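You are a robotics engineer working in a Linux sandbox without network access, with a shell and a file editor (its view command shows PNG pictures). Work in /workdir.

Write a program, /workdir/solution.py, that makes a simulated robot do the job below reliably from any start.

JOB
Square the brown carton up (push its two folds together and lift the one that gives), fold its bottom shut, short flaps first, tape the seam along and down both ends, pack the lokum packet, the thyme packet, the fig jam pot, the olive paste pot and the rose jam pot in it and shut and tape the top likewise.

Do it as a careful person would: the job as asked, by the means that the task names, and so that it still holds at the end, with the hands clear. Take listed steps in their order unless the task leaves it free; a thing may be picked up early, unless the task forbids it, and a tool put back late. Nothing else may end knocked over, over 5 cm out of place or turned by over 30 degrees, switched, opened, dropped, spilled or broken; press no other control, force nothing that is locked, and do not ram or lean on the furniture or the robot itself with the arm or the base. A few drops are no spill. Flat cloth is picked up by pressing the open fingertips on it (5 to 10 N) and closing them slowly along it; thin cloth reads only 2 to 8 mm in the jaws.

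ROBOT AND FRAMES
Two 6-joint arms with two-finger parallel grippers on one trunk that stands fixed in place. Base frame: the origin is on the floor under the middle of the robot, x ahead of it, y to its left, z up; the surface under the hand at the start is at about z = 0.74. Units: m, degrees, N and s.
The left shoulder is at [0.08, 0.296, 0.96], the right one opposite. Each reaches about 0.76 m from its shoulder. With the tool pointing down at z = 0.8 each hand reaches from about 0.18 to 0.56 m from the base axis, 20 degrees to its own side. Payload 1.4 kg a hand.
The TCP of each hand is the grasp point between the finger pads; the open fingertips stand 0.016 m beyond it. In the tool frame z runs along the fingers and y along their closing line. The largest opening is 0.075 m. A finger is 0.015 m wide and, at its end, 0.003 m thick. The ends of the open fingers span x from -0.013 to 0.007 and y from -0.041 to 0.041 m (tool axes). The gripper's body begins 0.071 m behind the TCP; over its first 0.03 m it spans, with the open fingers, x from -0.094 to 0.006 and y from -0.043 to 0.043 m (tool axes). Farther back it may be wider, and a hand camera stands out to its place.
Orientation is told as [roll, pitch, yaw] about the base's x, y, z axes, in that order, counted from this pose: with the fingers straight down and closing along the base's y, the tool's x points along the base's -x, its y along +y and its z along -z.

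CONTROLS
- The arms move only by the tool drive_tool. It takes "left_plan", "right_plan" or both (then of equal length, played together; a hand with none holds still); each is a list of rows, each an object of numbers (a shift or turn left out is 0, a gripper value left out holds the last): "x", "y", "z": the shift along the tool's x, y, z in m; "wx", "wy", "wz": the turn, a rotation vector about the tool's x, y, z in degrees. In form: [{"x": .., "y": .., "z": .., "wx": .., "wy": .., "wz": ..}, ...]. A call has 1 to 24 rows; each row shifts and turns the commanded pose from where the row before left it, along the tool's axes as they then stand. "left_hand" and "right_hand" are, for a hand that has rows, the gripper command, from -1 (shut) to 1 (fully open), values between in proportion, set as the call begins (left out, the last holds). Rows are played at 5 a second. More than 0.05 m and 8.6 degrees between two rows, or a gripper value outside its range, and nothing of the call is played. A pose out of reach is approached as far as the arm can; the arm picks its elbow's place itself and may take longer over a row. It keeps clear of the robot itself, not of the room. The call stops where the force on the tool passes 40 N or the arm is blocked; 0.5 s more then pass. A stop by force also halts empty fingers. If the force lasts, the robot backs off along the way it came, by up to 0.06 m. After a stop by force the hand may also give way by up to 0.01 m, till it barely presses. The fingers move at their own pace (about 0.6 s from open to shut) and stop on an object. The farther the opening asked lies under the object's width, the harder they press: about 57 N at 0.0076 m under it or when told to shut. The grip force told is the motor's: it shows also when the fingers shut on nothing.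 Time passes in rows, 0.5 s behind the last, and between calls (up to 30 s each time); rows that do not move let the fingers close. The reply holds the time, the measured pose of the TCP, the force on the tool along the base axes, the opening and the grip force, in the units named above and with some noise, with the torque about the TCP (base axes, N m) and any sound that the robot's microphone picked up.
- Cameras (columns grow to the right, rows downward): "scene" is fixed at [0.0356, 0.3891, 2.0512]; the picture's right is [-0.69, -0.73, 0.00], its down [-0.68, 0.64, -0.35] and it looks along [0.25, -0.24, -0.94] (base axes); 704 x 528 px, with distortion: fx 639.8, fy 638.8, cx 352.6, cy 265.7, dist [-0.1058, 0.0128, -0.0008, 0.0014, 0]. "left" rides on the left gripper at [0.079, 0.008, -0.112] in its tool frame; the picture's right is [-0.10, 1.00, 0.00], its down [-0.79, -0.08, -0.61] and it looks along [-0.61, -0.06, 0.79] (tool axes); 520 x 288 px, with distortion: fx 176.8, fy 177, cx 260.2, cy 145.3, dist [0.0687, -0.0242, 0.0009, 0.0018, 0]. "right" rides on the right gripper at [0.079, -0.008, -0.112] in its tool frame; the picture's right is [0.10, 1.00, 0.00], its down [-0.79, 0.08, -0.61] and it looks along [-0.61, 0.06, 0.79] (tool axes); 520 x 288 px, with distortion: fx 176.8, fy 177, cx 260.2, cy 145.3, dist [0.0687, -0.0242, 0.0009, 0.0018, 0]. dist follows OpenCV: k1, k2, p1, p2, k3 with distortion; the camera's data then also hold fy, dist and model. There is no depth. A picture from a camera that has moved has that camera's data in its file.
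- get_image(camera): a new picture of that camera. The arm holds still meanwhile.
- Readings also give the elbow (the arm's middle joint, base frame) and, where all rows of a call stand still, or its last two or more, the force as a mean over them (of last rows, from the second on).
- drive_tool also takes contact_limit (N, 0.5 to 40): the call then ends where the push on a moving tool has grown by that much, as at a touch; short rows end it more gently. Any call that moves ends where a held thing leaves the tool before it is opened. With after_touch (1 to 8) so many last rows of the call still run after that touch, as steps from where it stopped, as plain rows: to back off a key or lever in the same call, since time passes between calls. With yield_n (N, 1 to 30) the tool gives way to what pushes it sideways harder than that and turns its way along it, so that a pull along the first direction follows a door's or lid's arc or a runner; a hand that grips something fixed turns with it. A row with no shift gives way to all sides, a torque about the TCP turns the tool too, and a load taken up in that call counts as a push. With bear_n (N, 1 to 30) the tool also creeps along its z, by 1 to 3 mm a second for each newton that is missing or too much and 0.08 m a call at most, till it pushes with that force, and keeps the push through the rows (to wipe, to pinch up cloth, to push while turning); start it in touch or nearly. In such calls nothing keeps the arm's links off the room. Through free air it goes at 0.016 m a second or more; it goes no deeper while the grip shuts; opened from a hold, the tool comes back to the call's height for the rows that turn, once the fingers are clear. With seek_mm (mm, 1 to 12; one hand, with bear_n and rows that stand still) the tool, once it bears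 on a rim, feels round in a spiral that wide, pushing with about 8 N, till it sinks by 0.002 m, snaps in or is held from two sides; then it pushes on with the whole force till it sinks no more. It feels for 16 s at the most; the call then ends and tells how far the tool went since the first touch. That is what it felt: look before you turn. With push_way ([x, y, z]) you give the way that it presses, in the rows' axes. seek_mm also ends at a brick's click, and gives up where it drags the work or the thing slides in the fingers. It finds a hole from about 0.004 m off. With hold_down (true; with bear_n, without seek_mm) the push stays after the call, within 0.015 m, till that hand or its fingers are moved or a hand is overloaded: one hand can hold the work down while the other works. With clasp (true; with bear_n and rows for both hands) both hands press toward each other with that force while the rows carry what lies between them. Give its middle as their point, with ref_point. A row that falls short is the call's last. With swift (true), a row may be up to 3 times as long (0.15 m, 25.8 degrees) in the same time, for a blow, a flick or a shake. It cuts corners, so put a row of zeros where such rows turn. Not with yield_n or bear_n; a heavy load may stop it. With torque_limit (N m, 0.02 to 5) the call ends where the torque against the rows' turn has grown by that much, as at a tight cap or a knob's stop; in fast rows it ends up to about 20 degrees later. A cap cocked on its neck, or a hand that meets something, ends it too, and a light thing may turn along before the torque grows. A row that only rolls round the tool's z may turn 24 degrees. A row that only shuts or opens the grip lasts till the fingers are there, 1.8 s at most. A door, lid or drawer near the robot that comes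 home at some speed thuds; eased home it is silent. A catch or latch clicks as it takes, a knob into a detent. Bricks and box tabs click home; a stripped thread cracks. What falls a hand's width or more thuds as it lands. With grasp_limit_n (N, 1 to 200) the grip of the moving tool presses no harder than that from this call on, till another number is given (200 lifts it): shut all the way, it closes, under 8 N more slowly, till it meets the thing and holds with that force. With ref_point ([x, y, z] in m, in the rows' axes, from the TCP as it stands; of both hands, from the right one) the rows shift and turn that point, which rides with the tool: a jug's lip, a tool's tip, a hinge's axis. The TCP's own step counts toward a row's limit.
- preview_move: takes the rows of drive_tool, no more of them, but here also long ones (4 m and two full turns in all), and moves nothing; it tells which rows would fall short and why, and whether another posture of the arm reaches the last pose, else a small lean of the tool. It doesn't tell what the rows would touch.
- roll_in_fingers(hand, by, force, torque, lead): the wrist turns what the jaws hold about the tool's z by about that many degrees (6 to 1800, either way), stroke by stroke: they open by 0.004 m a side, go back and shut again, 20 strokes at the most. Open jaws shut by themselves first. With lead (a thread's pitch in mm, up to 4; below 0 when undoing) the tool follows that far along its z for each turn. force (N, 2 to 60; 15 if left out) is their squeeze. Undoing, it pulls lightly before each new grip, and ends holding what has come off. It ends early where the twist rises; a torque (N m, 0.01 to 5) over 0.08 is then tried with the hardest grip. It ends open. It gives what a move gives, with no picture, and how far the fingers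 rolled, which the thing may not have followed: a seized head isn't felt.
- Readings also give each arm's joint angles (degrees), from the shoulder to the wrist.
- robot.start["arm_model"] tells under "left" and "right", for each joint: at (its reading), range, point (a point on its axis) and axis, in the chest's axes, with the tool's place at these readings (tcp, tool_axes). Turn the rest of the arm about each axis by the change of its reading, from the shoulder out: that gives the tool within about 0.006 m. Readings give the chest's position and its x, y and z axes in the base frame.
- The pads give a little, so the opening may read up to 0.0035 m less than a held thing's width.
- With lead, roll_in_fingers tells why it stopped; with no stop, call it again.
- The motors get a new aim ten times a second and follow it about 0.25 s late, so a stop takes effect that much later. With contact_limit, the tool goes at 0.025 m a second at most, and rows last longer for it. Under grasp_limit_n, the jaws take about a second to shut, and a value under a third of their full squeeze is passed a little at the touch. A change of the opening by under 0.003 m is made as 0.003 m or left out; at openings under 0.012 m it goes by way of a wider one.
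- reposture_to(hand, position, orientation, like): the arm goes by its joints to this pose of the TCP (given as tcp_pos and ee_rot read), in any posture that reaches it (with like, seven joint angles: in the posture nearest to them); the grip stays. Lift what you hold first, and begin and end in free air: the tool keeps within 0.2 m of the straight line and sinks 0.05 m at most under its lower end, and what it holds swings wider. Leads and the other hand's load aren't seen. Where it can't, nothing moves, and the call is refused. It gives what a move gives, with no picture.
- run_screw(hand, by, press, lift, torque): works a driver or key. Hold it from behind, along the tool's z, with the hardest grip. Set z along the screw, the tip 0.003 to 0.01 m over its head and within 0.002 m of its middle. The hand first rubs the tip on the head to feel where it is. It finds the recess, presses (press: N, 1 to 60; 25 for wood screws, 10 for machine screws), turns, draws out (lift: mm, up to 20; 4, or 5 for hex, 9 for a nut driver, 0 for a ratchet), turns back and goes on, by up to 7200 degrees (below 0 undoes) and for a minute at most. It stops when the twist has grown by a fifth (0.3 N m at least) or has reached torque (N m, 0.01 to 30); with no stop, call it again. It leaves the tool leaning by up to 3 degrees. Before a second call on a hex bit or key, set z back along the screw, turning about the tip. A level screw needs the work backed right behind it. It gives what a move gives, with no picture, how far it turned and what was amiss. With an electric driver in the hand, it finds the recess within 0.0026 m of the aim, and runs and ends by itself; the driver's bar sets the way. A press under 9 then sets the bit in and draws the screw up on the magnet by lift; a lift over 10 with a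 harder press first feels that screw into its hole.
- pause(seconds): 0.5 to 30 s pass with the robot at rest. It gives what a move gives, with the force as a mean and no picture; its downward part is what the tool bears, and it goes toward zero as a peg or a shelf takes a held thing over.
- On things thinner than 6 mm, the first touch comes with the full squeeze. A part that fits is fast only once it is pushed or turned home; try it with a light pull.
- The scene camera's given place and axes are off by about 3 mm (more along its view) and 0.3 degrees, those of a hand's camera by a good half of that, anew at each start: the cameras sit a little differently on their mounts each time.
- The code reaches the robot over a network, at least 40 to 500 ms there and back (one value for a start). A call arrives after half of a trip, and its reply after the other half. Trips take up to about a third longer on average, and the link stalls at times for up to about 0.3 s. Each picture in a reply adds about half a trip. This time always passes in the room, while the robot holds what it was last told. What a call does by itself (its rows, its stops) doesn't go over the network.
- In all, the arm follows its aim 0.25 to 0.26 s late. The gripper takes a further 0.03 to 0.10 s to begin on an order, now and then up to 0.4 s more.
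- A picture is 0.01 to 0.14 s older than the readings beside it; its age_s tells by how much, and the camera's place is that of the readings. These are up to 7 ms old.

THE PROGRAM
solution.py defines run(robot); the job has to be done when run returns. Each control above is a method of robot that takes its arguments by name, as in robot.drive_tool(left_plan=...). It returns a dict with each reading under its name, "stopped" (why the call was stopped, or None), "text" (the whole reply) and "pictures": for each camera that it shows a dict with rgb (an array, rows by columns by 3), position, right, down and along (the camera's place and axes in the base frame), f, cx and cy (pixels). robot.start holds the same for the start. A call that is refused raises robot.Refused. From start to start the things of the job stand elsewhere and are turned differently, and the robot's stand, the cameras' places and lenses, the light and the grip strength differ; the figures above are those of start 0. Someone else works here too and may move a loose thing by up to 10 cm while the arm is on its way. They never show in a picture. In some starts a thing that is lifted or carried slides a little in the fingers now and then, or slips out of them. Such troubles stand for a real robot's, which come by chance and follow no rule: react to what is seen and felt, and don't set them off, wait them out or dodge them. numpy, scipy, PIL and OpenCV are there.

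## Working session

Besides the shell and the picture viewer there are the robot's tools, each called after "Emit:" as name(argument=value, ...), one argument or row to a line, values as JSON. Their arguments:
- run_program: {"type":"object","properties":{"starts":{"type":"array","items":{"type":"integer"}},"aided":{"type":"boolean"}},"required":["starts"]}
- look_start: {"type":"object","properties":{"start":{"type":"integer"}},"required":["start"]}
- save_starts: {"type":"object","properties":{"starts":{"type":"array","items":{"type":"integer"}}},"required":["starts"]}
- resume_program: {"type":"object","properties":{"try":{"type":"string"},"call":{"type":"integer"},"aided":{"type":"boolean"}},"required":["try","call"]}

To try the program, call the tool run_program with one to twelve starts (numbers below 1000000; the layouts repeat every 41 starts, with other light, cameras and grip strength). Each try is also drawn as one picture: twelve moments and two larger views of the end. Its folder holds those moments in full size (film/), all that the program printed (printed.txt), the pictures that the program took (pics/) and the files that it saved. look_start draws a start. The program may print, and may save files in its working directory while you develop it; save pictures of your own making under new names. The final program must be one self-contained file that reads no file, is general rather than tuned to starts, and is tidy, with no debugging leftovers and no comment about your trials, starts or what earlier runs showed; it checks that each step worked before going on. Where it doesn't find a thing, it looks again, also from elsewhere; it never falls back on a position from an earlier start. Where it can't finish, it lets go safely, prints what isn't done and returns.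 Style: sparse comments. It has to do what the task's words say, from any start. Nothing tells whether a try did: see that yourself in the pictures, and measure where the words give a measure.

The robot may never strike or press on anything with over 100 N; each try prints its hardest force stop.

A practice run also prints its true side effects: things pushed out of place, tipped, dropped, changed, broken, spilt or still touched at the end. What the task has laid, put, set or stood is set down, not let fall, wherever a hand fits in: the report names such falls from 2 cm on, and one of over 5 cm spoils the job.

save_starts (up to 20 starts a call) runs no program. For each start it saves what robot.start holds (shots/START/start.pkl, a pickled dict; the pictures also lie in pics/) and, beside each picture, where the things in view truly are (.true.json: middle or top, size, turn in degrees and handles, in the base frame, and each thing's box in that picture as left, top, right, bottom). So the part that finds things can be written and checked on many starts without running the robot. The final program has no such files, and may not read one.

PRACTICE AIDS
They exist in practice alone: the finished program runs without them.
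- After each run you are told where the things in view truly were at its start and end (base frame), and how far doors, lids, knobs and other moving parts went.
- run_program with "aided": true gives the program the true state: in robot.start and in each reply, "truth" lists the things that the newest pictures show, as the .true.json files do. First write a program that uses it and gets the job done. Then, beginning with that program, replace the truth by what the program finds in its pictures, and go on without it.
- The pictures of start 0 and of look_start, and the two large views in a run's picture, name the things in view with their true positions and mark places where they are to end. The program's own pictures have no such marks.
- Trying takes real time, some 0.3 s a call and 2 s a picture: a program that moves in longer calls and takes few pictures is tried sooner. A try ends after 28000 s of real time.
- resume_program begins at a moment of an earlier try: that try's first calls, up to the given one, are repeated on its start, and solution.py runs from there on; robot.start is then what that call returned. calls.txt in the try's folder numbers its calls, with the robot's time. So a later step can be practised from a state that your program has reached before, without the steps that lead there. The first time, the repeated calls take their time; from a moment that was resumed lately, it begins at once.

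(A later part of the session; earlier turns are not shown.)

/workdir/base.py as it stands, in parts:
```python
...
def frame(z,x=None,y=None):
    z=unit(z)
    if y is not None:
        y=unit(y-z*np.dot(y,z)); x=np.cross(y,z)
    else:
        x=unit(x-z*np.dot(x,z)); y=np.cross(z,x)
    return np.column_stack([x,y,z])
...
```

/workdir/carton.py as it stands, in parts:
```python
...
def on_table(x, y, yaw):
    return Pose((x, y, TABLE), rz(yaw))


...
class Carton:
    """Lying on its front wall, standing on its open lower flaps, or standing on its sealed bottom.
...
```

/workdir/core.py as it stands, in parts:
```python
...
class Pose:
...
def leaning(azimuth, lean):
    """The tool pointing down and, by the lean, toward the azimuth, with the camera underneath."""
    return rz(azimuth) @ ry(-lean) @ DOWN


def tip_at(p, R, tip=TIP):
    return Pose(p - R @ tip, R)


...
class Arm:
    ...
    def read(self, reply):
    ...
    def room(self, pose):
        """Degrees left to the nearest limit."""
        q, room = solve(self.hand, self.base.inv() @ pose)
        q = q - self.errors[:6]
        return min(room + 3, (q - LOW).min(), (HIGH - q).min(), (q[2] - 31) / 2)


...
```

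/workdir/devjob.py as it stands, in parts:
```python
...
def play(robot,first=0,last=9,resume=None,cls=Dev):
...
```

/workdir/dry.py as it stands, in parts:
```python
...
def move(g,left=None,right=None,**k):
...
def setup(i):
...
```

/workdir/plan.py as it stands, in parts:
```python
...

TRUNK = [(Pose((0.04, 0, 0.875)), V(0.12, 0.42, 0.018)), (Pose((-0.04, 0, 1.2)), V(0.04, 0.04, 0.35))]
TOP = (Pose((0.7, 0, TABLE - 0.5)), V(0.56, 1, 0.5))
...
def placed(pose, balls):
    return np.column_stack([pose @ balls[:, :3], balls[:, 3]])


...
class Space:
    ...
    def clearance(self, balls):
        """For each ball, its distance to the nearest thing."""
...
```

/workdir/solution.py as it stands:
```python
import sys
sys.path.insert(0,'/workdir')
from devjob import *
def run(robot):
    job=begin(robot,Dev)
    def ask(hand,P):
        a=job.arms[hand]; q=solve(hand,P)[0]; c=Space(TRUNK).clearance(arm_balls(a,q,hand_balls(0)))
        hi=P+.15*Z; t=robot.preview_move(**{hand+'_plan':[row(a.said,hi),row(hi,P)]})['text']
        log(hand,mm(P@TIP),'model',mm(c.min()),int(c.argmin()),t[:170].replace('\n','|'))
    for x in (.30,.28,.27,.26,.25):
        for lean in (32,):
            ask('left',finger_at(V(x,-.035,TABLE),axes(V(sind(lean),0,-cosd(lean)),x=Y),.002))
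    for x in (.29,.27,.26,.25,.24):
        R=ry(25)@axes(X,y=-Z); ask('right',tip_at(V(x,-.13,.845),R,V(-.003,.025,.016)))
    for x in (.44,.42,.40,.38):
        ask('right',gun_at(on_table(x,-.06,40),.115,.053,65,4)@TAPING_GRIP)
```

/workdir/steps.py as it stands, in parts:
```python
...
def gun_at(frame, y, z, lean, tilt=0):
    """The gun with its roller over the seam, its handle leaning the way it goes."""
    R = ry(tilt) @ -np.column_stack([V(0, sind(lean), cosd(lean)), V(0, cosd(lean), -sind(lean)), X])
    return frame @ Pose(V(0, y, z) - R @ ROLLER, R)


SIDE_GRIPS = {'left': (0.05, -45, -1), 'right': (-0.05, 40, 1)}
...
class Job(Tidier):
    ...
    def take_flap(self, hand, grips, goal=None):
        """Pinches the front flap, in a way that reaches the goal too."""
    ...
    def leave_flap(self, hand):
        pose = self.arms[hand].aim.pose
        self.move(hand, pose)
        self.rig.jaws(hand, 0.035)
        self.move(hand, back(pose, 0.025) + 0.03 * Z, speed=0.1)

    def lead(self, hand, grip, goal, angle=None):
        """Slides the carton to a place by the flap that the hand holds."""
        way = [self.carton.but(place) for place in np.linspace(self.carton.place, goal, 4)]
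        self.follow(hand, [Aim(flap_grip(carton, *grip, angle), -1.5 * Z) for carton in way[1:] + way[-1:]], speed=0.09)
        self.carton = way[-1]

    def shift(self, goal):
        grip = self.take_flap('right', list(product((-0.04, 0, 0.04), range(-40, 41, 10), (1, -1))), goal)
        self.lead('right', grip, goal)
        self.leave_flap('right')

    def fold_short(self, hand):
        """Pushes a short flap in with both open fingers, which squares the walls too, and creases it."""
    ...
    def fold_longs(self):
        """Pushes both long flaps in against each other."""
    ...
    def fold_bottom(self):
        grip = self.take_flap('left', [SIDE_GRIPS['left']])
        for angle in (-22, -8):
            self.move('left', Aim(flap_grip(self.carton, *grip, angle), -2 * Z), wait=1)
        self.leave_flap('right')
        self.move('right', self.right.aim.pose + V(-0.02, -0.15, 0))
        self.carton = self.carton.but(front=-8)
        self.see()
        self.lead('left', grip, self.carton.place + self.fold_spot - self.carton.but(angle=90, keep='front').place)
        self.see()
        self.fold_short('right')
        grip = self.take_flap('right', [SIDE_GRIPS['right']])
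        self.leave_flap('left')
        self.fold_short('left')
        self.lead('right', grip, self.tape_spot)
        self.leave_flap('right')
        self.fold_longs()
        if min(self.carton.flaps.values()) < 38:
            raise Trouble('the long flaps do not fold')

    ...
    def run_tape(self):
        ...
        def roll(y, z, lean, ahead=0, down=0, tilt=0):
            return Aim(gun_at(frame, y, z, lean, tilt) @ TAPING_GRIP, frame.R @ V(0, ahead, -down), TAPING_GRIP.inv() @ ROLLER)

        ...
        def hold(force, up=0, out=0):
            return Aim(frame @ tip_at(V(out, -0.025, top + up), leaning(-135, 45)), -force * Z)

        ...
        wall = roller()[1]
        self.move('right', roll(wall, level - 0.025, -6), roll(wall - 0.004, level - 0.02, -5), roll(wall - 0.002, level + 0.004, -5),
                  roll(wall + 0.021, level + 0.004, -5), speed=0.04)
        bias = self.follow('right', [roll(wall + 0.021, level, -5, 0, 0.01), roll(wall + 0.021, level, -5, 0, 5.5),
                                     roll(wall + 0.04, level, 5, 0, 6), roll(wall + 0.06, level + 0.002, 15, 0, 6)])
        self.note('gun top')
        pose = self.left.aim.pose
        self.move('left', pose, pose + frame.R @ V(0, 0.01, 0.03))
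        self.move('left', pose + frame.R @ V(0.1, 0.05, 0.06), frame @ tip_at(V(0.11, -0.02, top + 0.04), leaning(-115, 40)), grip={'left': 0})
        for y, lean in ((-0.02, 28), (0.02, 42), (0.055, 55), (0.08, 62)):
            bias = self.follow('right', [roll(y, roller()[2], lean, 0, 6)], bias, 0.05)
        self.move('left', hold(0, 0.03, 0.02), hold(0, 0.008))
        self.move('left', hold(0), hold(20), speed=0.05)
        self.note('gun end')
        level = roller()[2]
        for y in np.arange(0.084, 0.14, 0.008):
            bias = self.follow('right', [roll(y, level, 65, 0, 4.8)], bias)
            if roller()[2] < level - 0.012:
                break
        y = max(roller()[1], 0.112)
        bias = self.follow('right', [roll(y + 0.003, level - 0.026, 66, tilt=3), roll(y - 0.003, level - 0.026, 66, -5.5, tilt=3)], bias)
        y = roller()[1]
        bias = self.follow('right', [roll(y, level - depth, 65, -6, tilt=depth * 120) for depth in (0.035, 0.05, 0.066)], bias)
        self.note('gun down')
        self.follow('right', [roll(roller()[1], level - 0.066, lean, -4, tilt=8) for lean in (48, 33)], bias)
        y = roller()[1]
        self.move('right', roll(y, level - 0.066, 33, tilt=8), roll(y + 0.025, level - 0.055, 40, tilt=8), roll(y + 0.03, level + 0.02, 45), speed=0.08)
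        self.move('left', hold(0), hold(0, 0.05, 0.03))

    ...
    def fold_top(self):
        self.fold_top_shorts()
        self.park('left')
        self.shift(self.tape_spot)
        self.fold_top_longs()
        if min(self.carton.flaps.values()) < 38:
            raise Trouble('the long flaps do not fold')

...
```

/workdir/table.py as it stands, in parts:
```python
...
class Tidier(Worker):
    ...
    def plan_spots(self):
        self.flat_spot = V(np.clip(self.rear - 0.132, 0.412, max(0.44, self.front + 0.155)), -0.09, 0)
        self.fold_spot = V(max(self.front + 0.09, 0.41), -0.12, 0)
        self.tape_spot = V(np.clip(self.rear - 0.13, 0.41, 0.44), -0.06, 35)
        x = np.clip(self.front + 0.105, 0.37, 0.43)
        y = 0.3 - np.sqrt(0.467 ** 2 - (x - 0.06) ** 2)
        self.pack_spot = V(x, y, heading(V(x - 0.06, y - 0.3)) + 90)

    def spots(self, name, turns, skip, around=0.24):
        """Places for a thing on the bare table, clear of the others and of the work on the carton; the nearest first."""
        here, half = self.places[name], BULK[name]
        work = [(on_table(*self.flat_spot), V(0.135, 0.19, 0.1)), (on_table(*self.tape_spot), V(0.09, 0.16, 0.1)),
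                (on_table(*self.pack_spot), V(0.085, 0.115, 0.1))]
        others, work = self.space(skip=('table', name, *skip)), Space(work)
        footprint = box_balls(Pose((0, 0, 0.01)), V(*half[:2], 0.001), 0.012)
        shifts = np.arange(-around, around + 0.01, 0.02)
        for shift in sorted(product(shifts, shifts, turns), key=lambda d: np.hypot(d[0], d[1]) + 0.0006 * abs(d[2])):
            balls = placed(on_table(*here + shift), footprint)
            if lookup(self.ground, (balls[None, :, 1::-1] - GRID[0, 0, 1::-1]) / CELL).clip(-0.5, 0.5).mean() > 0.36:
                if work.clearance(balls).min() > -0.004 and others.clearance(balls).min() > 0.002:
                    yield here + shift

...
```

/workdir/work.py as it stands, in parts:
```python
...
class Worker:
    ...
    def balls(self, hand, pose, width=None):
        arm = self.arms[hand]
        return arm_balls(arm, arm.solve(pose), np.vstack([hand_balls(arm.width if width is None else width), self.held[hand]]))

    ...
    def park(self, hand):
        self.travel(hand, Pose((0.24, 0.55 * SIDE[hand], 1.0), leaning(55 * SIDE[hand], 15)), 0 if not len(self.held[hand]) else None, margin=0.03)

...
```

```bash
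cd /workdir; cat harness.py devjob.py dry.py pv.py dev.py
```

```text
import pickle, glob, time, traceback, re, os
from steps import *
np.set_printoptions(precision=3,suppress=True,linewidth=200)
class Tap:
    """counts calls, logs stops and sounds, keeps the truth"""
    def __init__(s,r): s.r=r; s.n=0; s.start=r.start; s.Refused=r.Refused; s.truth={}; s.t=0; s.note(r.start)
    def note(s,out):
        s.t=out.get('time',s.t)
        for t in out.get('truth',[]): s.truth[t['name']]=dict(t,n=s.n)
    def __getattr__(s,k):
        if k.startswith('__'): raise AttributeError(k)
        f=getattr(s.r,k)
        def g(**a):
            try: out=f(**a)
            except s.Refused as e: log('REFUSED',k,str(e)[:200]); raise
            s.n+=1; s.note(out)
            if out.get('stopped'): log('  STOP',out['stopped'][:130])
            ex=[l for l in out.get('text','').split('\n') if l and not l.startswith(('time','left_','right_','chest','left joints','right joints','truth','stopped','stops so','picture','scene','left:','right:'))]
            if ex and k!='get_image': log('  TXT',' | '.join(ex)[:200])
            return out
        return g
TAP=[None]
def log(*a):
    with open('log.txt','a') as f: print(f'#{TAP[0].n}',*a,file=f)
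def mm(v): return np.round(np.asarray(v)*1000).astype(int).tolist()
def xyw(x): return None if x is None else '(%.0f %.0f %.1f)'%tuple(np.asarray(x)*V(1000,1000,1))
SHOTS=[]; SEES=[]; VIEWS=[]
_view=Eyes.view
def view(self,camera,picture=None):
    v=_view(self,camera,picture); tap=TAP[0]
    if tap:
        if len(VIEWS)<40: VIEWS.append(v)
        v.n=tap.n; SHOTS.append(dict(n=tap.n,camera=camera,pose=v.pose,joints=v.joints,wood=dict(self.wood),f=v.f,centre=v.centre,lens=v.lens,
            balls=np.vstack([arm_balls(a,a.joints,hand_balls(a.width)) for a in self.rig.arms.values()]),truth={k:t for k,t in tap.truth.items() if t['n']==tap.n}))
    return v
Eyes.view=view
def load_views(run,ns=None):
    d=sorted(glob.glob(f'/workdir/runs/{run}*'))[-1]; out=[]
    for s in pickle.load(open(d+'/shots.pkl','rb')):
        if ns is not None and s['n'] not in ns: continue
        rgb=cv2.imread(f"{d}/pics/{s['n']:03d}_{s['camera']}.png")[...,::-1].copy()
        v=View(s['camera'],dict(rgb=rgb,f=s['f'][0],fy=s['f'][1],cx=s['centre'][0],cy=s['centre'][1],dist=s['lens']),s['pose'],s['balls'],s['wood']); v.joints,v.n,v.truth=s['joints'],s['n'],s['truth']; out.append(v)
    return out
def checkpoint(job,name):
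    tap=job.robot; job.robot=job.rig.robot=None; reply,job.rig.reply=job.rig.reply,None; lk,job.lookouts=job.lookouts,None
    pickle.dump((job,tap.n,tap.truth),open(f'state_{name}.pkl','wb')); job.robot=job.rig.robot=tap; job.rig.reply=reply; job.lookouts=lk
    log(f'== {name} t={tap.t:.0f} cpu={time.process_time():.0f} real={time.time()-T0:.0f}')
def restore(run,name):
    return pickle.load(open(sorted(glob.glob(f'/workdir/runs/{run}*'))[-1]+f'/state_{name}.pkl','rb'))
T0=time.time()
def begin(robot,cls,resume=None):
    tap=TAP[0]=Tap(robot)
    if not resume: return cls(tap)
    job,tap.n,tap.truth=restore(*resume); job.__class__=cls; job.robot=job.rig.robot=tap; job.rig.reply=robot.start
    job.lookouts={hand:lookouts(hand,job.eyes.mounts[hand]) for hand in SIDE}
    return job
def finish(): pickle.dump(SHOTS,open('shots.pkl','wb')); pickle.dump(SEES,open('sees.pkl','wb'))
def guarded(f):
    try: f()
    except Exception as e: log('EXC',traceback.format_exc()[-900:]); print('EXC',repr(e)[:100])
    finish()
from harness import *
import carton_old as O, inspect
def who(): return '/'.join(f.function for f in inspect.stack(0)[::-1] if f.filename.endswith(('steps.py','table.py')) and f.function[0]!='<')
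def true_carton(job,pred,fresh=None):
    T={k[13:]:t for k,t in job.robot.truth.items() if k.startswith('brown carton') and (fresh is None or t['n']>=fresh)}
    c=job.old; pts={}
    for k,t in T.items():
        w=k.split()
        if not w: pts['front']=t['centre']
        elif w[-1]=='wall': pts[w[0]]=t['centre']; c.angle=180-t['now'] if w[0]=='back' else t['now']
        elif w[-1]=='flap': pts[w[0],w[1]]=t['centre']; c.flaps[w[0],w[1]]=t['now']
    if len(pts)<3: return None
    P=O.Carton(Pose(),c.angle,c.flaps).plates(); A=np.array([P[k][0].p for k in pts]); B=np.array(list(pts.values()))
    R=Rotation.align_vectors(B-B.mean(0),A-A.mean(0))[0].as_matrix(); c.pose=Pose(B.mean(0)-R@A.mean(0),R); s=R[2,1]
    job.tilt=np.degrees(np.arccos(abs(s if abs(s)>.7 else R[2,2]))); job.lift=c.pose.p[2]
    if abs(s)<.7: return Carton('lying',[*c.pose.p[:2],pred.place[2]+wrap(heading(R[:,1])-pred.place[2]),c.angle,0,0,0,0])
    end='top' if s>0 else 'bottom'
    new=Carton('sealed' if s>0 else 'open',[*c.pose.p[:2],pred.place[2]+wrap(heading(R[:,0])+90-pred.place[2],180),180-c.angle if s>0 else c.angle,0,0,0,0])
    P=c.plates(); return new.but(**{w:c.flaps[min(O.WALLS,key=lambda o:np.linalg.norm((P[o][0].p-new.hinge(w).p)[:2])),end] for w in WALLS})
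def cs(c): return '-' if c is None else f"{c.stance[0]}{xyw(c.place)} {c.angle:.0f}"+('' if c.stance=='lying' else ' '+','.join(f'{a:.0f}' for a in c.flaps.values()))
def true_place(job,name):
    t=job.robot.truth.get({'tray':'cream gift tray','tape gun':'red tape gun'}.get(name,name))
    return t and 'centre' in t and (V(*t['centre'][:2],t['yaw']),t['n'])
_choose=Worker.choose
def choose(s,hand,options,aims,width=0,space=None,**k):
    try: return _choose(s,hand,options,aims,width,space,**k)
    except Trouble:
        space=space or s.space(skip=['carton']); o=max(options,key=lambda o:s.margin(hand,aims(o),width,space)); out=[]
        for a in aims(o):
            c=space.clearance(s.balls(hand,pose_of(a),width)); c[FINGERTIPS]=9; out.append((round(s.arms[hand].room(pose_of(a))),mm(c.min()),int(c.argmin())))
        w=min(aims(o),key=lambda a:s.arms[hand].room(pose_of(a))); msg=f'choose {o} {out} {s.arms[hand].solve(pose_of(w)).round()}'; log(msg)
        if isinstance(s,Dry): print('  ',msg)
        raise
Worker.choose=choose
class Dev(Job):
    crutch=True
    def __init__(s,robot):
        super().__init__(robot); s.old=O.Carton(Pose())
    def see(s,*cameras,loose=()):
        pred=s.carton; n0=s.robot.n+1; views=s.views(*cameras); true=true_carton(s,pred,n0)
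        s.carton=fit_carton(views,pred,loose); SEES.append(dict(ns=[v.n for v in views],pred=(pred.stance,pred.state),true=true and (true.stance,true.state),loose=loose,who=who()))
        if true is None: return log('see',who().split('/')[-1],cs(s.carton),'no truth')
        d=s.carton.state-true.state; bad=np.hypot(*d[:2])>.012 or (abs(d[2:])>V(4,7,10,14,10,14)).any() or true.stance!=pred.stance
        log('see',who().split('/')[-1],cs(true),'err',mm(d[:2]),d[2:4].round(),'BAD '+cs(s.carton) if bad else '',f'tilt {s.tilt:.0f}' if s.tilt>3 else '')
        if bad and s.crutch:
            s.carton=true
    def locate(s,name,hand,*a):
        super().locate(name,hand,*a); t=true_place(s,name)
        if t:
            d=s.places[name]-t[0]; d[2]=0 if 'pot' in name else wrap(d[2],360 if 'gun' in name else 180); bad=np.hypot(*d[:2])>.015 or abs(d[2])>8
            log('loc',name[:5],xyw(t[0]),'err',xyw(d),'BAD' if bad else '','' if t[1]>=s.robot.n-1 else 'old')
            if bad and s.crutch and t[1]>=s.robot.n-1: s.places[name]=t[0]
        else: log('loc',name[:5],xyw(s.places[name]))
    def note(s,*w):
        w=[round(1000*x,1) if isinstance(x,float) else x for x in w]
        if w[0] in('put','left'):
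            s.views('left'); t=s.robot.truth.get(w[1]); w+=[mm(s.carton.frame.inv()@t['centre']),t.get('tilt'),'tip',mm(s.carton.frame.inv()@s.left.pose@HOLD)] if t and 'centre' in t else []
        elif w[0].startswith('gun'):
            s.views('scene','right'); t=s.robot.truth.get('red tape gun'); F=s.carton.frame.inv(); G=s.right.pose@TAPING_GRIP.inv()
            w+=['roller',mm(F@G@ROLLER),'off',t and mm(F.R@(t['centre']-G.p)),cs(true_carton(s,s.carton,s.robot.n-1))]
        elif w[0] in('crease','hanging'):
            s.views('scene'); w+=[cs(true_carton(s,s.carton,s.robot.n)),round(s.tilt)]
        log('note',*w)
class Dry(Job):
    def __init__(s,robot):
        super().__init__(robot)
        for a in s.arms.values(): a.calibrate(np.r_[0,.5,0,3,0,-1,np.zeros(2),.008,np.zeros(8)]); a.restart()
    def see(s,*a,**k): pass
    def locate(s,*a,**k): pass
    def pin(s): super().pin(); return True
STEPS=['look_round','clear_tray','square_up','fold_bottom','tape','turn_over','pack','fold_top','tape','put_back']
def play(robot,first=0,last=9,resume=None,cls=Dev):
    job=begin(robot,cls,resume and (resume,first-1))
    def go():
        for k in range(first,last+1):
            getattr(job,STEPS[k])()
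            if k==0:
                for sh,v in zip(SHOTS,VIEWS): sh['pose']=v.pose
                log('front',mm(job.front),'rear',mm(job.rear),'flat',xyw(job.carton.place),cs(true_carton(job,job.carton)))
            checkpoint(job,k); finish()
    guarded(go)
import sys,os; sys.path.insert(0,'/workdir'); sys.path.insert(0,'/workdir/t')
from devjob import *
import dev, lay
WIDTH=dict(stand_up=.0025,take_flap=.0025,slide_tray=.002,slide_gun=.022,take_gun=.022,pack_good=.044)
class Fake:
    class Refused(Exception): pass
    def __init__(s,st=34):
        s.start=dev.load(st); s.t=0; s.job=None; s.seen=set()
        s.cmd={h:Pose(s.start[h+'_tcp_pos'],Rotation.from_euler('xyz',s.start[h+'_ee_rot'],degrees=True).as_matrix()@DOWN) for h in SIDE}; s.w={h:.075 for h in SIDE}
    def rep(s):
        r={'stopped':None,'text':'','pictures':{},'time':s.t}
        for h in SIDE:
            q,m=solve(h,s.cmd[h]); a=s.job.arms[h]
            r[h+'_tcp_pos']=s.cmd[h].p; r[h+'_ee_rot']=Rotation.from_matrix(s.cmd[h].R@DOWN).as_euler('xyz',degrees=True)
            r[h+'_joint angles']=list(np.insert(q,2,0)); r[h+'_gripper_width']=s.w[h]; r[h+'_ft_force']=[0,0,0]
        return r
    def say(s,kind,*a):
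        key=(kind,who())
        if key not in s.seen: s.seen.add(key); print('  ',kind,who(),*a)
    def drive_tool(s,**a):
        for h in SIDE:
            for r in a.get(h+'_plan',[]): s.cmd[h]=s.cmd[h]@Pose([r.get(k,0) for k in 'xyz'],turn([r.get('w'+k,0) for k in 'xyz']))
            if h+'_hand' in a:
                s.w[h]=(a[h+'_hand']+1)*.0375
                if s.w[h]==0 and 'grasp_limit_n' in a: s.w[h]=next((WIDTH[k] for k in who().split('/')[::-1] if k in WIDTH),0)
        s.t+=.7+.2*len(a.get('left_plan') or a.get('right_plan'))
        return s.rep()
    def reposture_to(s,**a): return s.rep()
    def pause(s,seconds): s.t+=seconds; return s.rep()
_move=Rig.move
def move(g,left=None,right=None,**k):
    f=g.robot.r; job=f.job
    ways={h:(w if isinstance(w,list) else [w]) for h,w in (('left',left),('right',right)) if w is not None}
    for i in range(len(next(iter(ways.values())))):
        P={h:pose_of(ways[h][i]) if h in ways else g.arms[h].aim.pose for h in SIDE}; B={h:job.balls(h,P[h],k.get('grip',{}).get(h)) for h in SIDE}
        d=Space([(Pose((9,9,9)),V(0,0,0))],B['left']).clearance(B['right']).min()
        if d<.008: f.say('ARMS',mm(d))
        for h in ways:
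            r=g.arms[h].room(P[h])
            if r<4: f.say('TIGHT'+h[0],round(r),g.arms[h].solve(P[h]).round())
            d=Space(TRUNK+job.things['leaflet']).clearance(B[h]).min()
            if d<.008: f.say('ROOM'+h[0],mm(d))
    out=_move(g,left,right,**k)
    for h in ways:
        a=g.arms[h]; a.q=a.wanted.copy(); a.lag*=0
    return out
def setup(i):
    f=Fake(i); job=begin(f,Dry); f.job=job; l=lay.L[i]; F,goods=lay.layout(i); c=dev.truth(i).get('brown carton')
    job.front=job_front=float(np.clip(l['table'][0],.15,.32)) if l['table'][0]<.4 else l['leaflet'][0]-.42
    lf=l['leaflet'] if l['leaflet'][1]<0 else V(.68,-.17,0); gun=l['gun'] if l['gun'][1]<0 and abs(wrap(l['gun'][2]))<40 else V(job.front+.27,lf[1]-.35,10); gun[2]=wrap(gun[2])
    flat=V(*(V(*c['centre'])+rz(c['yaw'])@V(.07,0,0))[:2],wrap(c['yaw']+90)) if c else V(job.front+.2,lf[1]-.03,-100)
    job.things={'table':[TOP],'leaflet':leaflet_boxes(lf)}; job.rear=lf[0]+(lf[1]+.08)*np.tan(np.radians(lf[2]))
    job.carton=flat_carton(flat); job.places={'tape gun':gun,'tray':place_of(F),**{k:place_of(p) for k,p in goods.items()}}; job.homes={k:v.copy() for k,v in job.places.items()}
    job.ground=np.float32((GRID[...,0]>job.front)&(GRID[...,1]<max(lf[1]+.61,.3))&(GRID[...,1]>lf[1]-.62))*2-1
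    job.plan_spots(); return job
if __name__=='__main__':
    Rig.move=move; os.makedirs('/tmp/dry',exist_ok=True); os.chdir('/tmp/dry'); open('log.txt','w')
    for i in sys.argv[2:]:
        job=setup(int(i)); print('layout',i,'front',mm(job.front),'rear',mm(job.rear))
        for h in SIDE: job.park(h)
        for k in map(int,sys.argv[1]):
            t=time.time(); before=job.places['tray']
            try: getattr(job,STEPS[k])()
            except Trouble as e: print('  TROUBLE',STEPS[k],e,[f.name for f in traceback.extract_tb(e.__traceback__)][1:]); break
            if k==1 and before is not job.places['tray']: print('   tray',xyw(before),xyw(job.places['tray']))
            if time.time()-t>12: print('   slow',STEPS[k],round(time.time()-t))
        print('   time',round(job.robot.t))
import sys,glob,os
from dev import *
# usage: pv.py run cols scale name1 name2 ... (prefix match in pics/ or film/), crop with name:x0,y0,x1,y1
run=sorted(glob.glob('/workdir/runs/*'+sys.argv[1]+'*'))[-1] if sys.argv[1]!='-' else sorted(glob.glob('/workdir/runs/*'))[-1]
ims=[]
for n in sys.argv[4:]:
    n,_,c=n.partition(':')
    fs=sorted(glob.glob(f'{run}/pics/{n}*.png')) if not n.startswith('f') else sorted(glob.glob(f'{run}/film/{n[1:]}*.png'))
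    for f in fs:
        im=cv2.imread(f)[...,::-1]
        if 'left' in os.path.basename(f) or 'right' in os.path.basename(f): im=im[::-1,::-1]
        if c:
            x0,y0,x1,y1=map(int,c.split(',')); im=im[y0:y1,x0:x1]
        k=float(sys.argv[3])
        if k>10: k=k/im.shape[1]
        im=cv2.resize(np.ascontiguousarray(im),None,fx=k,fy=k,interpolation=cv2.INTER_CUBIC if k>1 else cv2.INTER_AREA)
        im=(255*(im/255.)**.75).astype(np.uint8)
        cv2.putText(im,os.path.basename(f)[:-4],(4,14),0,.5,(0,255,255),1)
        ims.append(im)
save('/workdir/v/a.png',sheet(ims,int(sys.argv[2])))
import pickle, json, numpy as np, cv2
def proj(p,P):
    P=np.asarray(P,float); d=P-np.asarray(p['position'])
    x=d@np.asarray(p['right']); y=d@np.asarray(p['down']); z=d@np.asarray(p['along'])
    z=np.where(z>1e-3,z,np.nan)
    x=x/z;y=y/z
    k1,k2,p1,p2,k3=p.get('dist',[0]*5)
    r=x*x+y*y
    r=np.where(r<3.2,r,np.nan)
    g=1+k1*r+k2*r*r+k3*r**3
    u=x*g+2*p1*x*y+p2*(r+2*x*x); v=y*g+p1*(r+2*y*y)+2*p2*x*y
    return np.stack([p['f']*u+p['cx'],p.get('fy',p['f'])*v+p['cy']],-1)
def top(p,z=0.745,x0=0.05,x1=0.95,y0=-0.8,y1=0.6,res=0.002):
    xs=np.arange(x1,x0,-res); ys=np.arange(y1,y0,-res)
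    X,Y=np.meshgrid(xs,ys,indexing='ij')
    uv=np.nan_to_num(proj(p,np.stack([X,Y,np.full_like(X,z)],-1)),nan=-10).astype(np.float32)
    return cv2.remap(p['rgb'],uv[...,0],uv[...,1],cv2.INTER_CUBIC)
def load(i):
    return pickle.load(open(f'/workdir/shots/{i}/start.pkl','rb'))
def truth(i):
    T={}
    for c in ['scene','left','right']:
        for t in json.load(open(f'/workdir/shots/{i}/pics/000_{c}.true.json'))['things']: T[t['name']]=t
    return T
def save(n,im): cv2.imwrite(n,im[...,::-1] if im.ndim==3 else im)
def sheet(ims,cols):
    h=max(i.shape[0] for i in ims); w=max(i.shape[1] for i in ims)
    out=np.zeros((h*((len(ims)+cols-1)//cols),w*cols,3),np.uint8)
    for k,i in enumerate(ims):
        if i.ndim==2: i=np.dstack([i]*3)
        out[k//cols*h:k//cols*h+i.shape[0],k%cols*w:k%cols*w+i.shape[1]]=i
    return out
def scatter(groups,xr,yr,size=600):
    im=np.full((size,size,3),255,np.uint8); cols=[(0,0,0),(160,0,200),(220,190,0),(255,100,0),(0,150,0),(150,150,150),(0,100,255),(255,0,0),(0,200,200),(255,0,255)]
    X=lambda x:int((x-xr[0])/(xr[1]-xr[0])*size); Y=lambda y:int((yr[1]-y)/(yr[1]-yr[0])*size)
    for t in np.arange(-3,3,.5): cv2.line(im,(X(t),0),(X(t),size),(225,)*3); cv2.putText(im,f'{t}',(X(t),size-4),0,.4,(0,0,0))
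    for t in np.arange(-3,3,.2): cv2.line(im,(0,Y(t)),(size,Y(t)),(225,)*3); cv2.putText(im,f'{t:.1f}',(0,Y(t)),0,.4,(0,0,0))
    for k,(n,(x,y)) in enumerate(groups.items()):
        for a,b in zip(x,y): cv2.circle(im,(X(a),Y(b)),1,cols[k%10],-1)
        cv2.putText(im,n,(40,14+14*k),0,.45,cols[k%10])
    return im
```

```bash
cd /workdir; python - <<'E'
import re
p=open('plan.py').read()
p=p.replace("(Pose((0.04, 0, 0.875)), V(0.12, 0.42, 0.018))","(Pose((0.04, 0, 0.875)), V(0.112, 0.42, 0.011))")
open('plan.py','w').write(p)
s=open('steps.py').read()
s=s.replace("""        self.lead('right', grip, self.tape_spot)
        self.leave_flap('right')
        self.fold_longs()""","""        self.leave_flap('right')
        self.shift(self.tape_spots['open'])
        self.fold_longs()""")
s=s.replace("        grip = self.take_flap('right', [SIDE_GRIPS['right']])\n","        self.take_flap('right', [SIDE_GRIPS['right']])\n")
s=s.replace("self.shift(self.tape_spot)","self.shift(self.tape_spots['sealed'])")
s=s.replace("""        self.move('left', pose + frame.R @ V(0.1, 0.05, 0.06), frame @ tip_at(V(0.11, -0.02, top + 0.04), leaning(-115, 40)), grip={'left': 0})""",
"""        self.move('left', frame @ tip_at(V(0.12, 0.07, top + 0.06), leaning(-120, 55)), grip={'left': 0})""")
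s=s.replace("leaning(-135, 45)), -force * Z)","leaning(-145, 45)), -force * Z)")
s=s.replace("self.move('left', hold(0, 0.03, 0.02), hold(0, 0.008))","self.move('left', hold(0, 0.04, 0.06), hold(0, 0.025, 0.015), hold(0, 0.008))")
open('steps.py','w').write(s)
t=open('table.py').read()
t=t.replace("self.tape_spot = V(np.clip(self.rear - 0.13, 0.41, 0.44), -0.06, 35)","x = np.clip(self.rear - 0.13, 0.41, 0.44)\n        self.tape_spots = {'open': V(min(x, 0.425), -0.085, 57), 'sealed': V(x, -0.05, 45)}")
t=t.replace("(on_table(*self.tape_spot), V(0.09, 0.16, 0.1))","(on_table(*self.tape_spots['sealed']), V(0.09, 0.16, 0.1))")
open('table.py','w').write(t)
E
nproc; time python dry.py 123456789 34
```

```text
2
layout 34 front 218 rear 628
   ARMS square_up/open_flat 5
   TIGHTr fold_bottom/leave_flap 1 [ 31.  34.  49.  90.  90. -59.]
   ARMS fold_bottom/shift/take_flap -31
   ARMS fold_bottom/shift/lead -15
   ARMS fold_bottom/fold_longs 2
   ROOMr tape/run_tape 5
   TIGHTl turn_over/both 1 [ 24.  63.  34.  80.  30. -87.]
   ARMS pack/splay -6
   ARMS fold_top/fold_top_longs 2
   ARMS tape/run_tape -23
   time 831
real	0m8.055s
user	0m7.192s
sys	0m0.235s
```

```bash
cd /workdir; cat > t/b.py <<'E'
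import sys; sys.path.insert(0,'/workdir')
from dry import *
os.chdir('/tmp/dry')
job=setup(34); job.held['right']=placed(TAPING_GRIP.inv(), GUN_BALLS)
for stance,place in (('sealed',(.44,-.05,45)),('sealed',(.41,-.05,45)),('sealed',(.44,-.05,50)),('sealed',(.44,-.02,50)),('open',(.425,-.085,57)),('open',(.425,-.085,50))):
    c=Carton(stance,[*place,90,89,90,89,90]); frame,top=c.frame,c.rim+CARD; lv=top+.012
    P=[gun_at(frame,*a)@TAPING_GRIP for a in ((.08,lv,62),(.1,lv,65),(.12,lv,65),(.118,lv-.026,66,3),(.115,lv-.05,65,6),(.115,lv-.066,65,8),(.115,lv-.066,48,8),(.115,lv-.066,33,8),(.14,lv-.055,40,8),(.145,lv+.02,45))]
    B=np.vstack([job.balls('right',p,.022) for p in P]); room=Space(TRUNK+job.things['leaflet'])
    print(stance,place,'room',[round(job.right.room(p)) for p in P],'trunk',mm([room.clearance(job.balls('right',p,.022)).min() for p in P]))
    sp=Space(TRUNK+job.things['leaflet'],B); out=[]
    for x,y,az,lean in product((0,.012),(-.025,-.04,-.055),range(-190,-100,10),(35,45,55,62)):
        p=frame@tip_at(V(x,y,top),leaning(az,lean)); out.append((round(min(job.left.room(p),1000*sp.clearance(job.balls('left',p,0)).min())),x,y,az,lean,round(job.left.room(p))))
    for y in (-.025,-.04,-.055): print('   ',sorted([o for o in out if o[2]==y and o[1]==0])[::-1][:3])
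E
python t/b.py
```

```text
sealed (0.44, -0.05, 45) room [38, 35, 32, 33, 35, 36, 44, 46, 43, 40] trunk [61, 47, 37, 30, 17, 8, 58, 88, 67, 56]
    [(-1, 0, -0.025, -140, 62, 30), (-4, 0, -0.025, -130, 45, 27), (-4, 0, -0.025, -140, 55, 27)]
    [(-3, 0, -0.04, -130, 55, 30), (-4, 0, -0.04, -120, 45, 28), (-4, 0, -0.04, -150, 62, 20)]
    [(-6, 0, -0.055, -130, 62, 31), (-7, 0, -0.055, -140, 62, 25), (-8, 0, -0.055, -130, 55, 27)]
sealed (0.41, -0.05, 45) room [34, 30, 28, 29, 31, 33, 42, 47, 43, 36] trunk [40, 26, 15, 19, 6, -3, 34, 64, 49, 36]
    [(-5, 0, -0.025, -140, 62, 35), (-7, 0, -0.025, -120, 45, 34), (-8, 0, -0.025, -140, 55, 32)]
    [(-6, 0, -0.04, -130, 62, 38), (-8, 0, -0.04, -130, 55, 34), (-9, 0, -0.04, -140, 62, 33)]
    [(-10, 0, -0.055, -130, 62, 35), (-10, 0, -0.055, -150, 62, 23), (-12, 0, -0.055, -120, 55, 35)]
sealed (0.44, -0.05, 50) room [34, 32, 34, 35, 38, 40, 48, 47, 46, 44] trunk [59, 41, 29, 28, 12, -1, 55, 86, 64, 54]
    [(13, 0, -0.025, -150, 62, 27), (10, 0, -0.025, -150, 55, 24), (5, 0, -0.025, -140, 45, 25)]
    [(13, 0, -0.04, -150, 62, 24), (9, 0, -0.04, -140, 62, 31), (9, 0, -0.04, -140, 55, 27)]
    [(8, 0, -0.055, -140, 62, 28), (8, 0, -0.055, -150, 62, 21), (7, 0, -0.055, -130, 55, 29)]
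sealed (0.44, -0.02, 50) room [37, 35, 36, 37, 39, 39, 44, 45, 43, 43] trunk [55, 40, 29, 28, 12, -1, 55, 86, 64, 50]
    [(-4, 0, -0.025, -140, 62, 35), (-7, 0, -0.025, -120, 45, 34), (-7, 0, -0.025, -140, 55, 32)]
    [(-5, 0, -0.04, -130, 62, 37), (-7, 0, -0.04, -130, 55, 34), (-8, 0, -0.04, -140, 62, 33)]
    [(-9, 0, -0.055, -150, 62, 23), (-10, 0, -0.055, -130, 62, 35), (-11, 0, -0.055, -140, 62, 30)]
open (0.425, -0.085, 57) room [31, 32, 34, 34, 34, 34, 39, 43, 45, 47] trunk [48, 25, 8, 11, 19, 21, 66, 115, 72, 41]
    [(21, 0, -0.025, -160, 62, 21), (17, 0, -0.025, -160, 55, 17), (14, 0, -0.025, -150, 45, 17)]
    [(25, 0, -0.04, -150, 62, 25), (21, 0, -0.04, -150, 55, 21), (18, 0, -0.04, -160, 62, 18)]
    [(22, 0, -0.055, -140, 62, 28), (22, 0, -0.055, -150, 62, 22), (18, 0, -0.055, -140, 55, 23)]
open (0.425, -0.085, 50) room [39, 36, 33, 34, 37, 38, 47, 47, 45, 42] trunk [50, 31, 17, 21, 29, 32, 69, 112, 74, 44]
    [(6, 0, -0.025, -150, 62, 24), (4, 0, -0.025, -160, 62, 14), (2, 0, -0.025, -150, 55, 20)]
    [(7, 0, -0.04, -150, 62, 21), (2, 0, -0.04, -160, 62, 9), (-1, 0, -0.04, -150, 55, 16)]
    [(3, 0, -0.055, -160, 62, 3), (2, 0, -0.055, -150, 62, 17), (-4, 0, -0.055, -140, 62, 25)]
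```

```bash
cd /workdir; sed -i "s/^for stance,place in .*/for stance,place in (('sealed',(.44,-.08,45)),('sealed',(.41,-.08,45)),('sealed',(.44,-.1,45)),('sealed',(.41,-.11,42)),('sealed',(.44,-.08,40))):/; s/for y in (-.025,-.04,-.055): print/for y in (-.025,): print/" t/b.py; python t/b.py
```

```text
sealed (0.44, -0.08, 45) room [35, 33, 33, 34, 36, 37, 47, 46, 46, 41] trunk [65, 48, 37, 30, 17, 8, 58, 88, 67, 61]
    [(1, 0, -0.025, -150, 62, 20), (-1, 0, -0.025, -140, 62, 28), (-1, 0, -0.025, -140, 55, 25)]
sealed (0.41, -0.08, 45) room [34, 30, 28, 29, 32, 33, 43, 44, 45, 36] trunk [42, 26, 14, 18, 6, -3, 34, 64, 49, 37]
    [(13, 0, -0.025, -150, 62, 26), (9, 0, -0.025, -150, 55, 24), (5, 0, -0.025, -140, 45, 25)]
sealed (0.44, -0.1, 45) room [34, 32, 33, 34, 36, 37, 43, 42, 46, 41] trunk [66, 50, 39, 30, 17, 8, 58, 88, 67, 61]
    [(3, 0, -0.025, -150, 62, 19), (0, 0, -0.025, -150, 55, 15), (-1, 0, -0.025, -140, 62, 26)]
sealed (0.41, -0.11, 42) room [32, 28, 26, 28, 30, 31, 41, 41, 44, 34] trunk [47, 32, 21, 19, 8, -2, 37, 65, 50, 42]
    [(7, 0, -0.025, -150, 62, 21), (3, 0, -0.025, -150, 55, 18), (-1, 0, -0.025, -140, 62, 29)]
sealed (0.44, -0.08, 40) room [35, 32, 29, 31, 33, 34, 43, 46, 43, 37] trunk [69, 55, 45, 36, 27, 21, 63, 91, 71, 64]
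    [(-16, 0, -0.025, -120, 45, 26), (-17, 0, -0.025, -130, 55, 28), (-19, 0, -0.025, -140, 62, 25)]
```

```bash
cd /workdir; python - <<'E'
s=open('steps.py').read()
s=s.replace("""        self.leave_flap('right')
        self.shift(self.tape_spots['open'])""","""        self.leave_flap('right')
        self.park('left')
        self.shift(self.tape_spots['open'])""")
s=s.replace("leaning(-145, 45)), -force * Z)","leaning(-150, 54)), -force * Z)")
s=s.replace("self.move('left', hold(0), hold(20), speed=0.05)","self.move('left', hold(0), hold(18), speed=0.05)")
s=s.replace("[roll(y, level - depth, 65, -6, tilt=depth * 120) for depth in (0.035, 0.05, 0.066)]","[roll(y, level - depth, 71 - 180 * depth, -6, tilt=depth * 120) for depth in (0.035, 0.05, 0.066)]")
open('steps.py','w').write(s)
t=open('table.py').read()
t=t.replace("x = np.clip(self.rear - 0.13, 0.41, 0.44)\n        self.tape_spots = {'open': V(min(x, 0.425), -0.085, 57), 'sealed': V(x, -0.05, 45)}","x = np.clip(self.rear - 0.13, 0.41, 0.422)\n        self.tape_spots = {'open': V(x, -0.08, 56), 'sealed': V(x, -0.08, 46)}")
open('table.py','w').write(t)
E
(python dry.py 123456789 34 0 1 2 3 4 5 6 7 > /tmp/d1.txt &  python dry.py 123456789 8 9 10 11 12 13 14 15 16 > /tmp/d2.txt; wait); cat /tmp/d1.txt /tmp/d2.txt | grep -v -e 'splay' -e 'ARMS.* [0-7]$' -e 'ROOM.* [0-7]$' -e 'TIGHT.* [0-3] \[' | cut -c1-220
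```

```text
layout 34 front 218 rear 628
   TIGHTr fold_bottom/shift/leave_flap 4 [  31.    5.   88.   79.   87. -115.]
   time 834
layout 0 front 170 rear 579
   TIGHTr fold_bottom/shift/leave_flap 4 [  31.    5.   88.   79.   87. -115.]
   ROOMr tape/run_tape -6
   time 830
layout 1 front 154 rear 790
   tray (439 165 -13.0) (439 185 2.0)
   TIGHTr fold_bottom/shift/leave_flap 4 [  31.    5.   88.   79.   87. -115.]
   time 867
layout 2 front 262 rear 682
   tray (625 160 -142.0) (565 240 -142.0)
   TIGHTr fold_bottom/shift/leave_flap 4 [  31.    5.   88.   79.   87. -115.]
   time 869
layout 3 front 314 rear 732
   tray (604 168 162.0) (524 208 162.0)
   TIGHTr fold_bottom/shift/leave_flap 4 [  31.    5.   88.   79.   87. -115.]
   TIGHTr fold_top/fold_top_shorts -4 [ 24.  63.  26.  95.  58. -86.]
   time 891
layout 4 front 166 rear 547
   ROOMl square_up/open_flat/pin -2
   ROOMr square_up/stand_up -2
   ROOMr tape/run_tape -18
   time 833
layout 5 front 266 rear 662
   tray (589 325 45.0) (589 325 -45.0)
   TIGHTr fold_bottom/shift/leave_flap 4 [  31.    5.   88.   79.   87. -115.]
   time 877
layout 6 front 174 rear 562
   tray (530 240 -124.0) (530 240 -139.0)
   TIGHTr fold_bottom/shift/leave_flap 4 [  31.    5.   88.   79.   87. -115.]
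   ROOMr tape/run_tape -9
   time 875
layout 7 front 274 rear 657
   TIGHTr fold_bottom/shift/leave_flap 4 [  31.    5.   88.   79.   87. -115.]
   TIGHTl pack/pack_good 4 [-11.  65.  38.  67.  90.   1.]
   time 838
layout 8 front 197 rear 615
   tray (386 196 19.0) (386 196 4.0)
   TIGHTr fold_bottom/shift/leave_flap 4 [  31.    5.   88.   79.   87. -115.]
   time 866
layout 9 front 186 rear 595
   TIGHTr fold_bottom/shift/leave_flap 4 [  31.    5.   88.   79.   87. -115.]
   time 789
layout 10 front 266 rear 686
   tray (616 188 38.0) (536 228 8.0)
   TIGHTr fold_bottom/shift/leave_flap 4 [  31.    5.   88.   79.   87. -115.]
   time 874
layout 11 front 166 rear 641
   TIGHTr fold_bottom/shift/leave_flap 4 [  31.    5.   88.   79.   87. -115.]
   time 822
layout 12 front 310 rear 687
   tray (611 135 22.0) (531 195 -8.0)
   TIGHTr fold_bottom/shift/leave_flap 4 [  31.    5.   88.   79.   87. -115.]
   time 877
layout 13 front 222 rear 606
   tray (485 126 -75.0) (485 186 -0.0)
   TIGHTr fold_bottom/shift/leave_flap 4 [  31.    5.   88.   79.   87. -115.]
   time 887
layout 14 front 318 rear 754
   choose (90, -15, np.float64(-0.11000000000000001), -1) [(2, 91, 2), (2, 31, 2), (25, 31, 2), (23, 31, 2), (18, 31, 2), (11, 31, 2), (0, 31, 2), (-9, 30, 2), (-12, 50, 20)] [ 3. 79. 14. 72. 90.  1.]
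  TROUBLE clear_tray the left hand cannot get there ['clear_tray', 'slide_tray', 'slide', 'approach', 'choose', 'choose']
   time 5
layout 15 front 266 rear 725
   tray (579 168 62.0) (519 208 17.0)
   TIGHTr fold_bottom/shift/leave_flap 4 [  31.    5.   88.   79.   87. -115.]
   time 872
layout 16 front 218 rear 679
   tray (472 112 -94.0) (472 192 176.0)
   TIGHTr fold_bottom/shift/leave_flap 4 [  31.    5.   88.   79.   87. -115.]
   time 895
```

```bash
cd /workdir; cat > solution.py <<'E'
import sys; sys.path.insert(0,'/workdir')
from devjob import *
def run(robot): play(robot,0,3)
E
```

```text
(no output)
```

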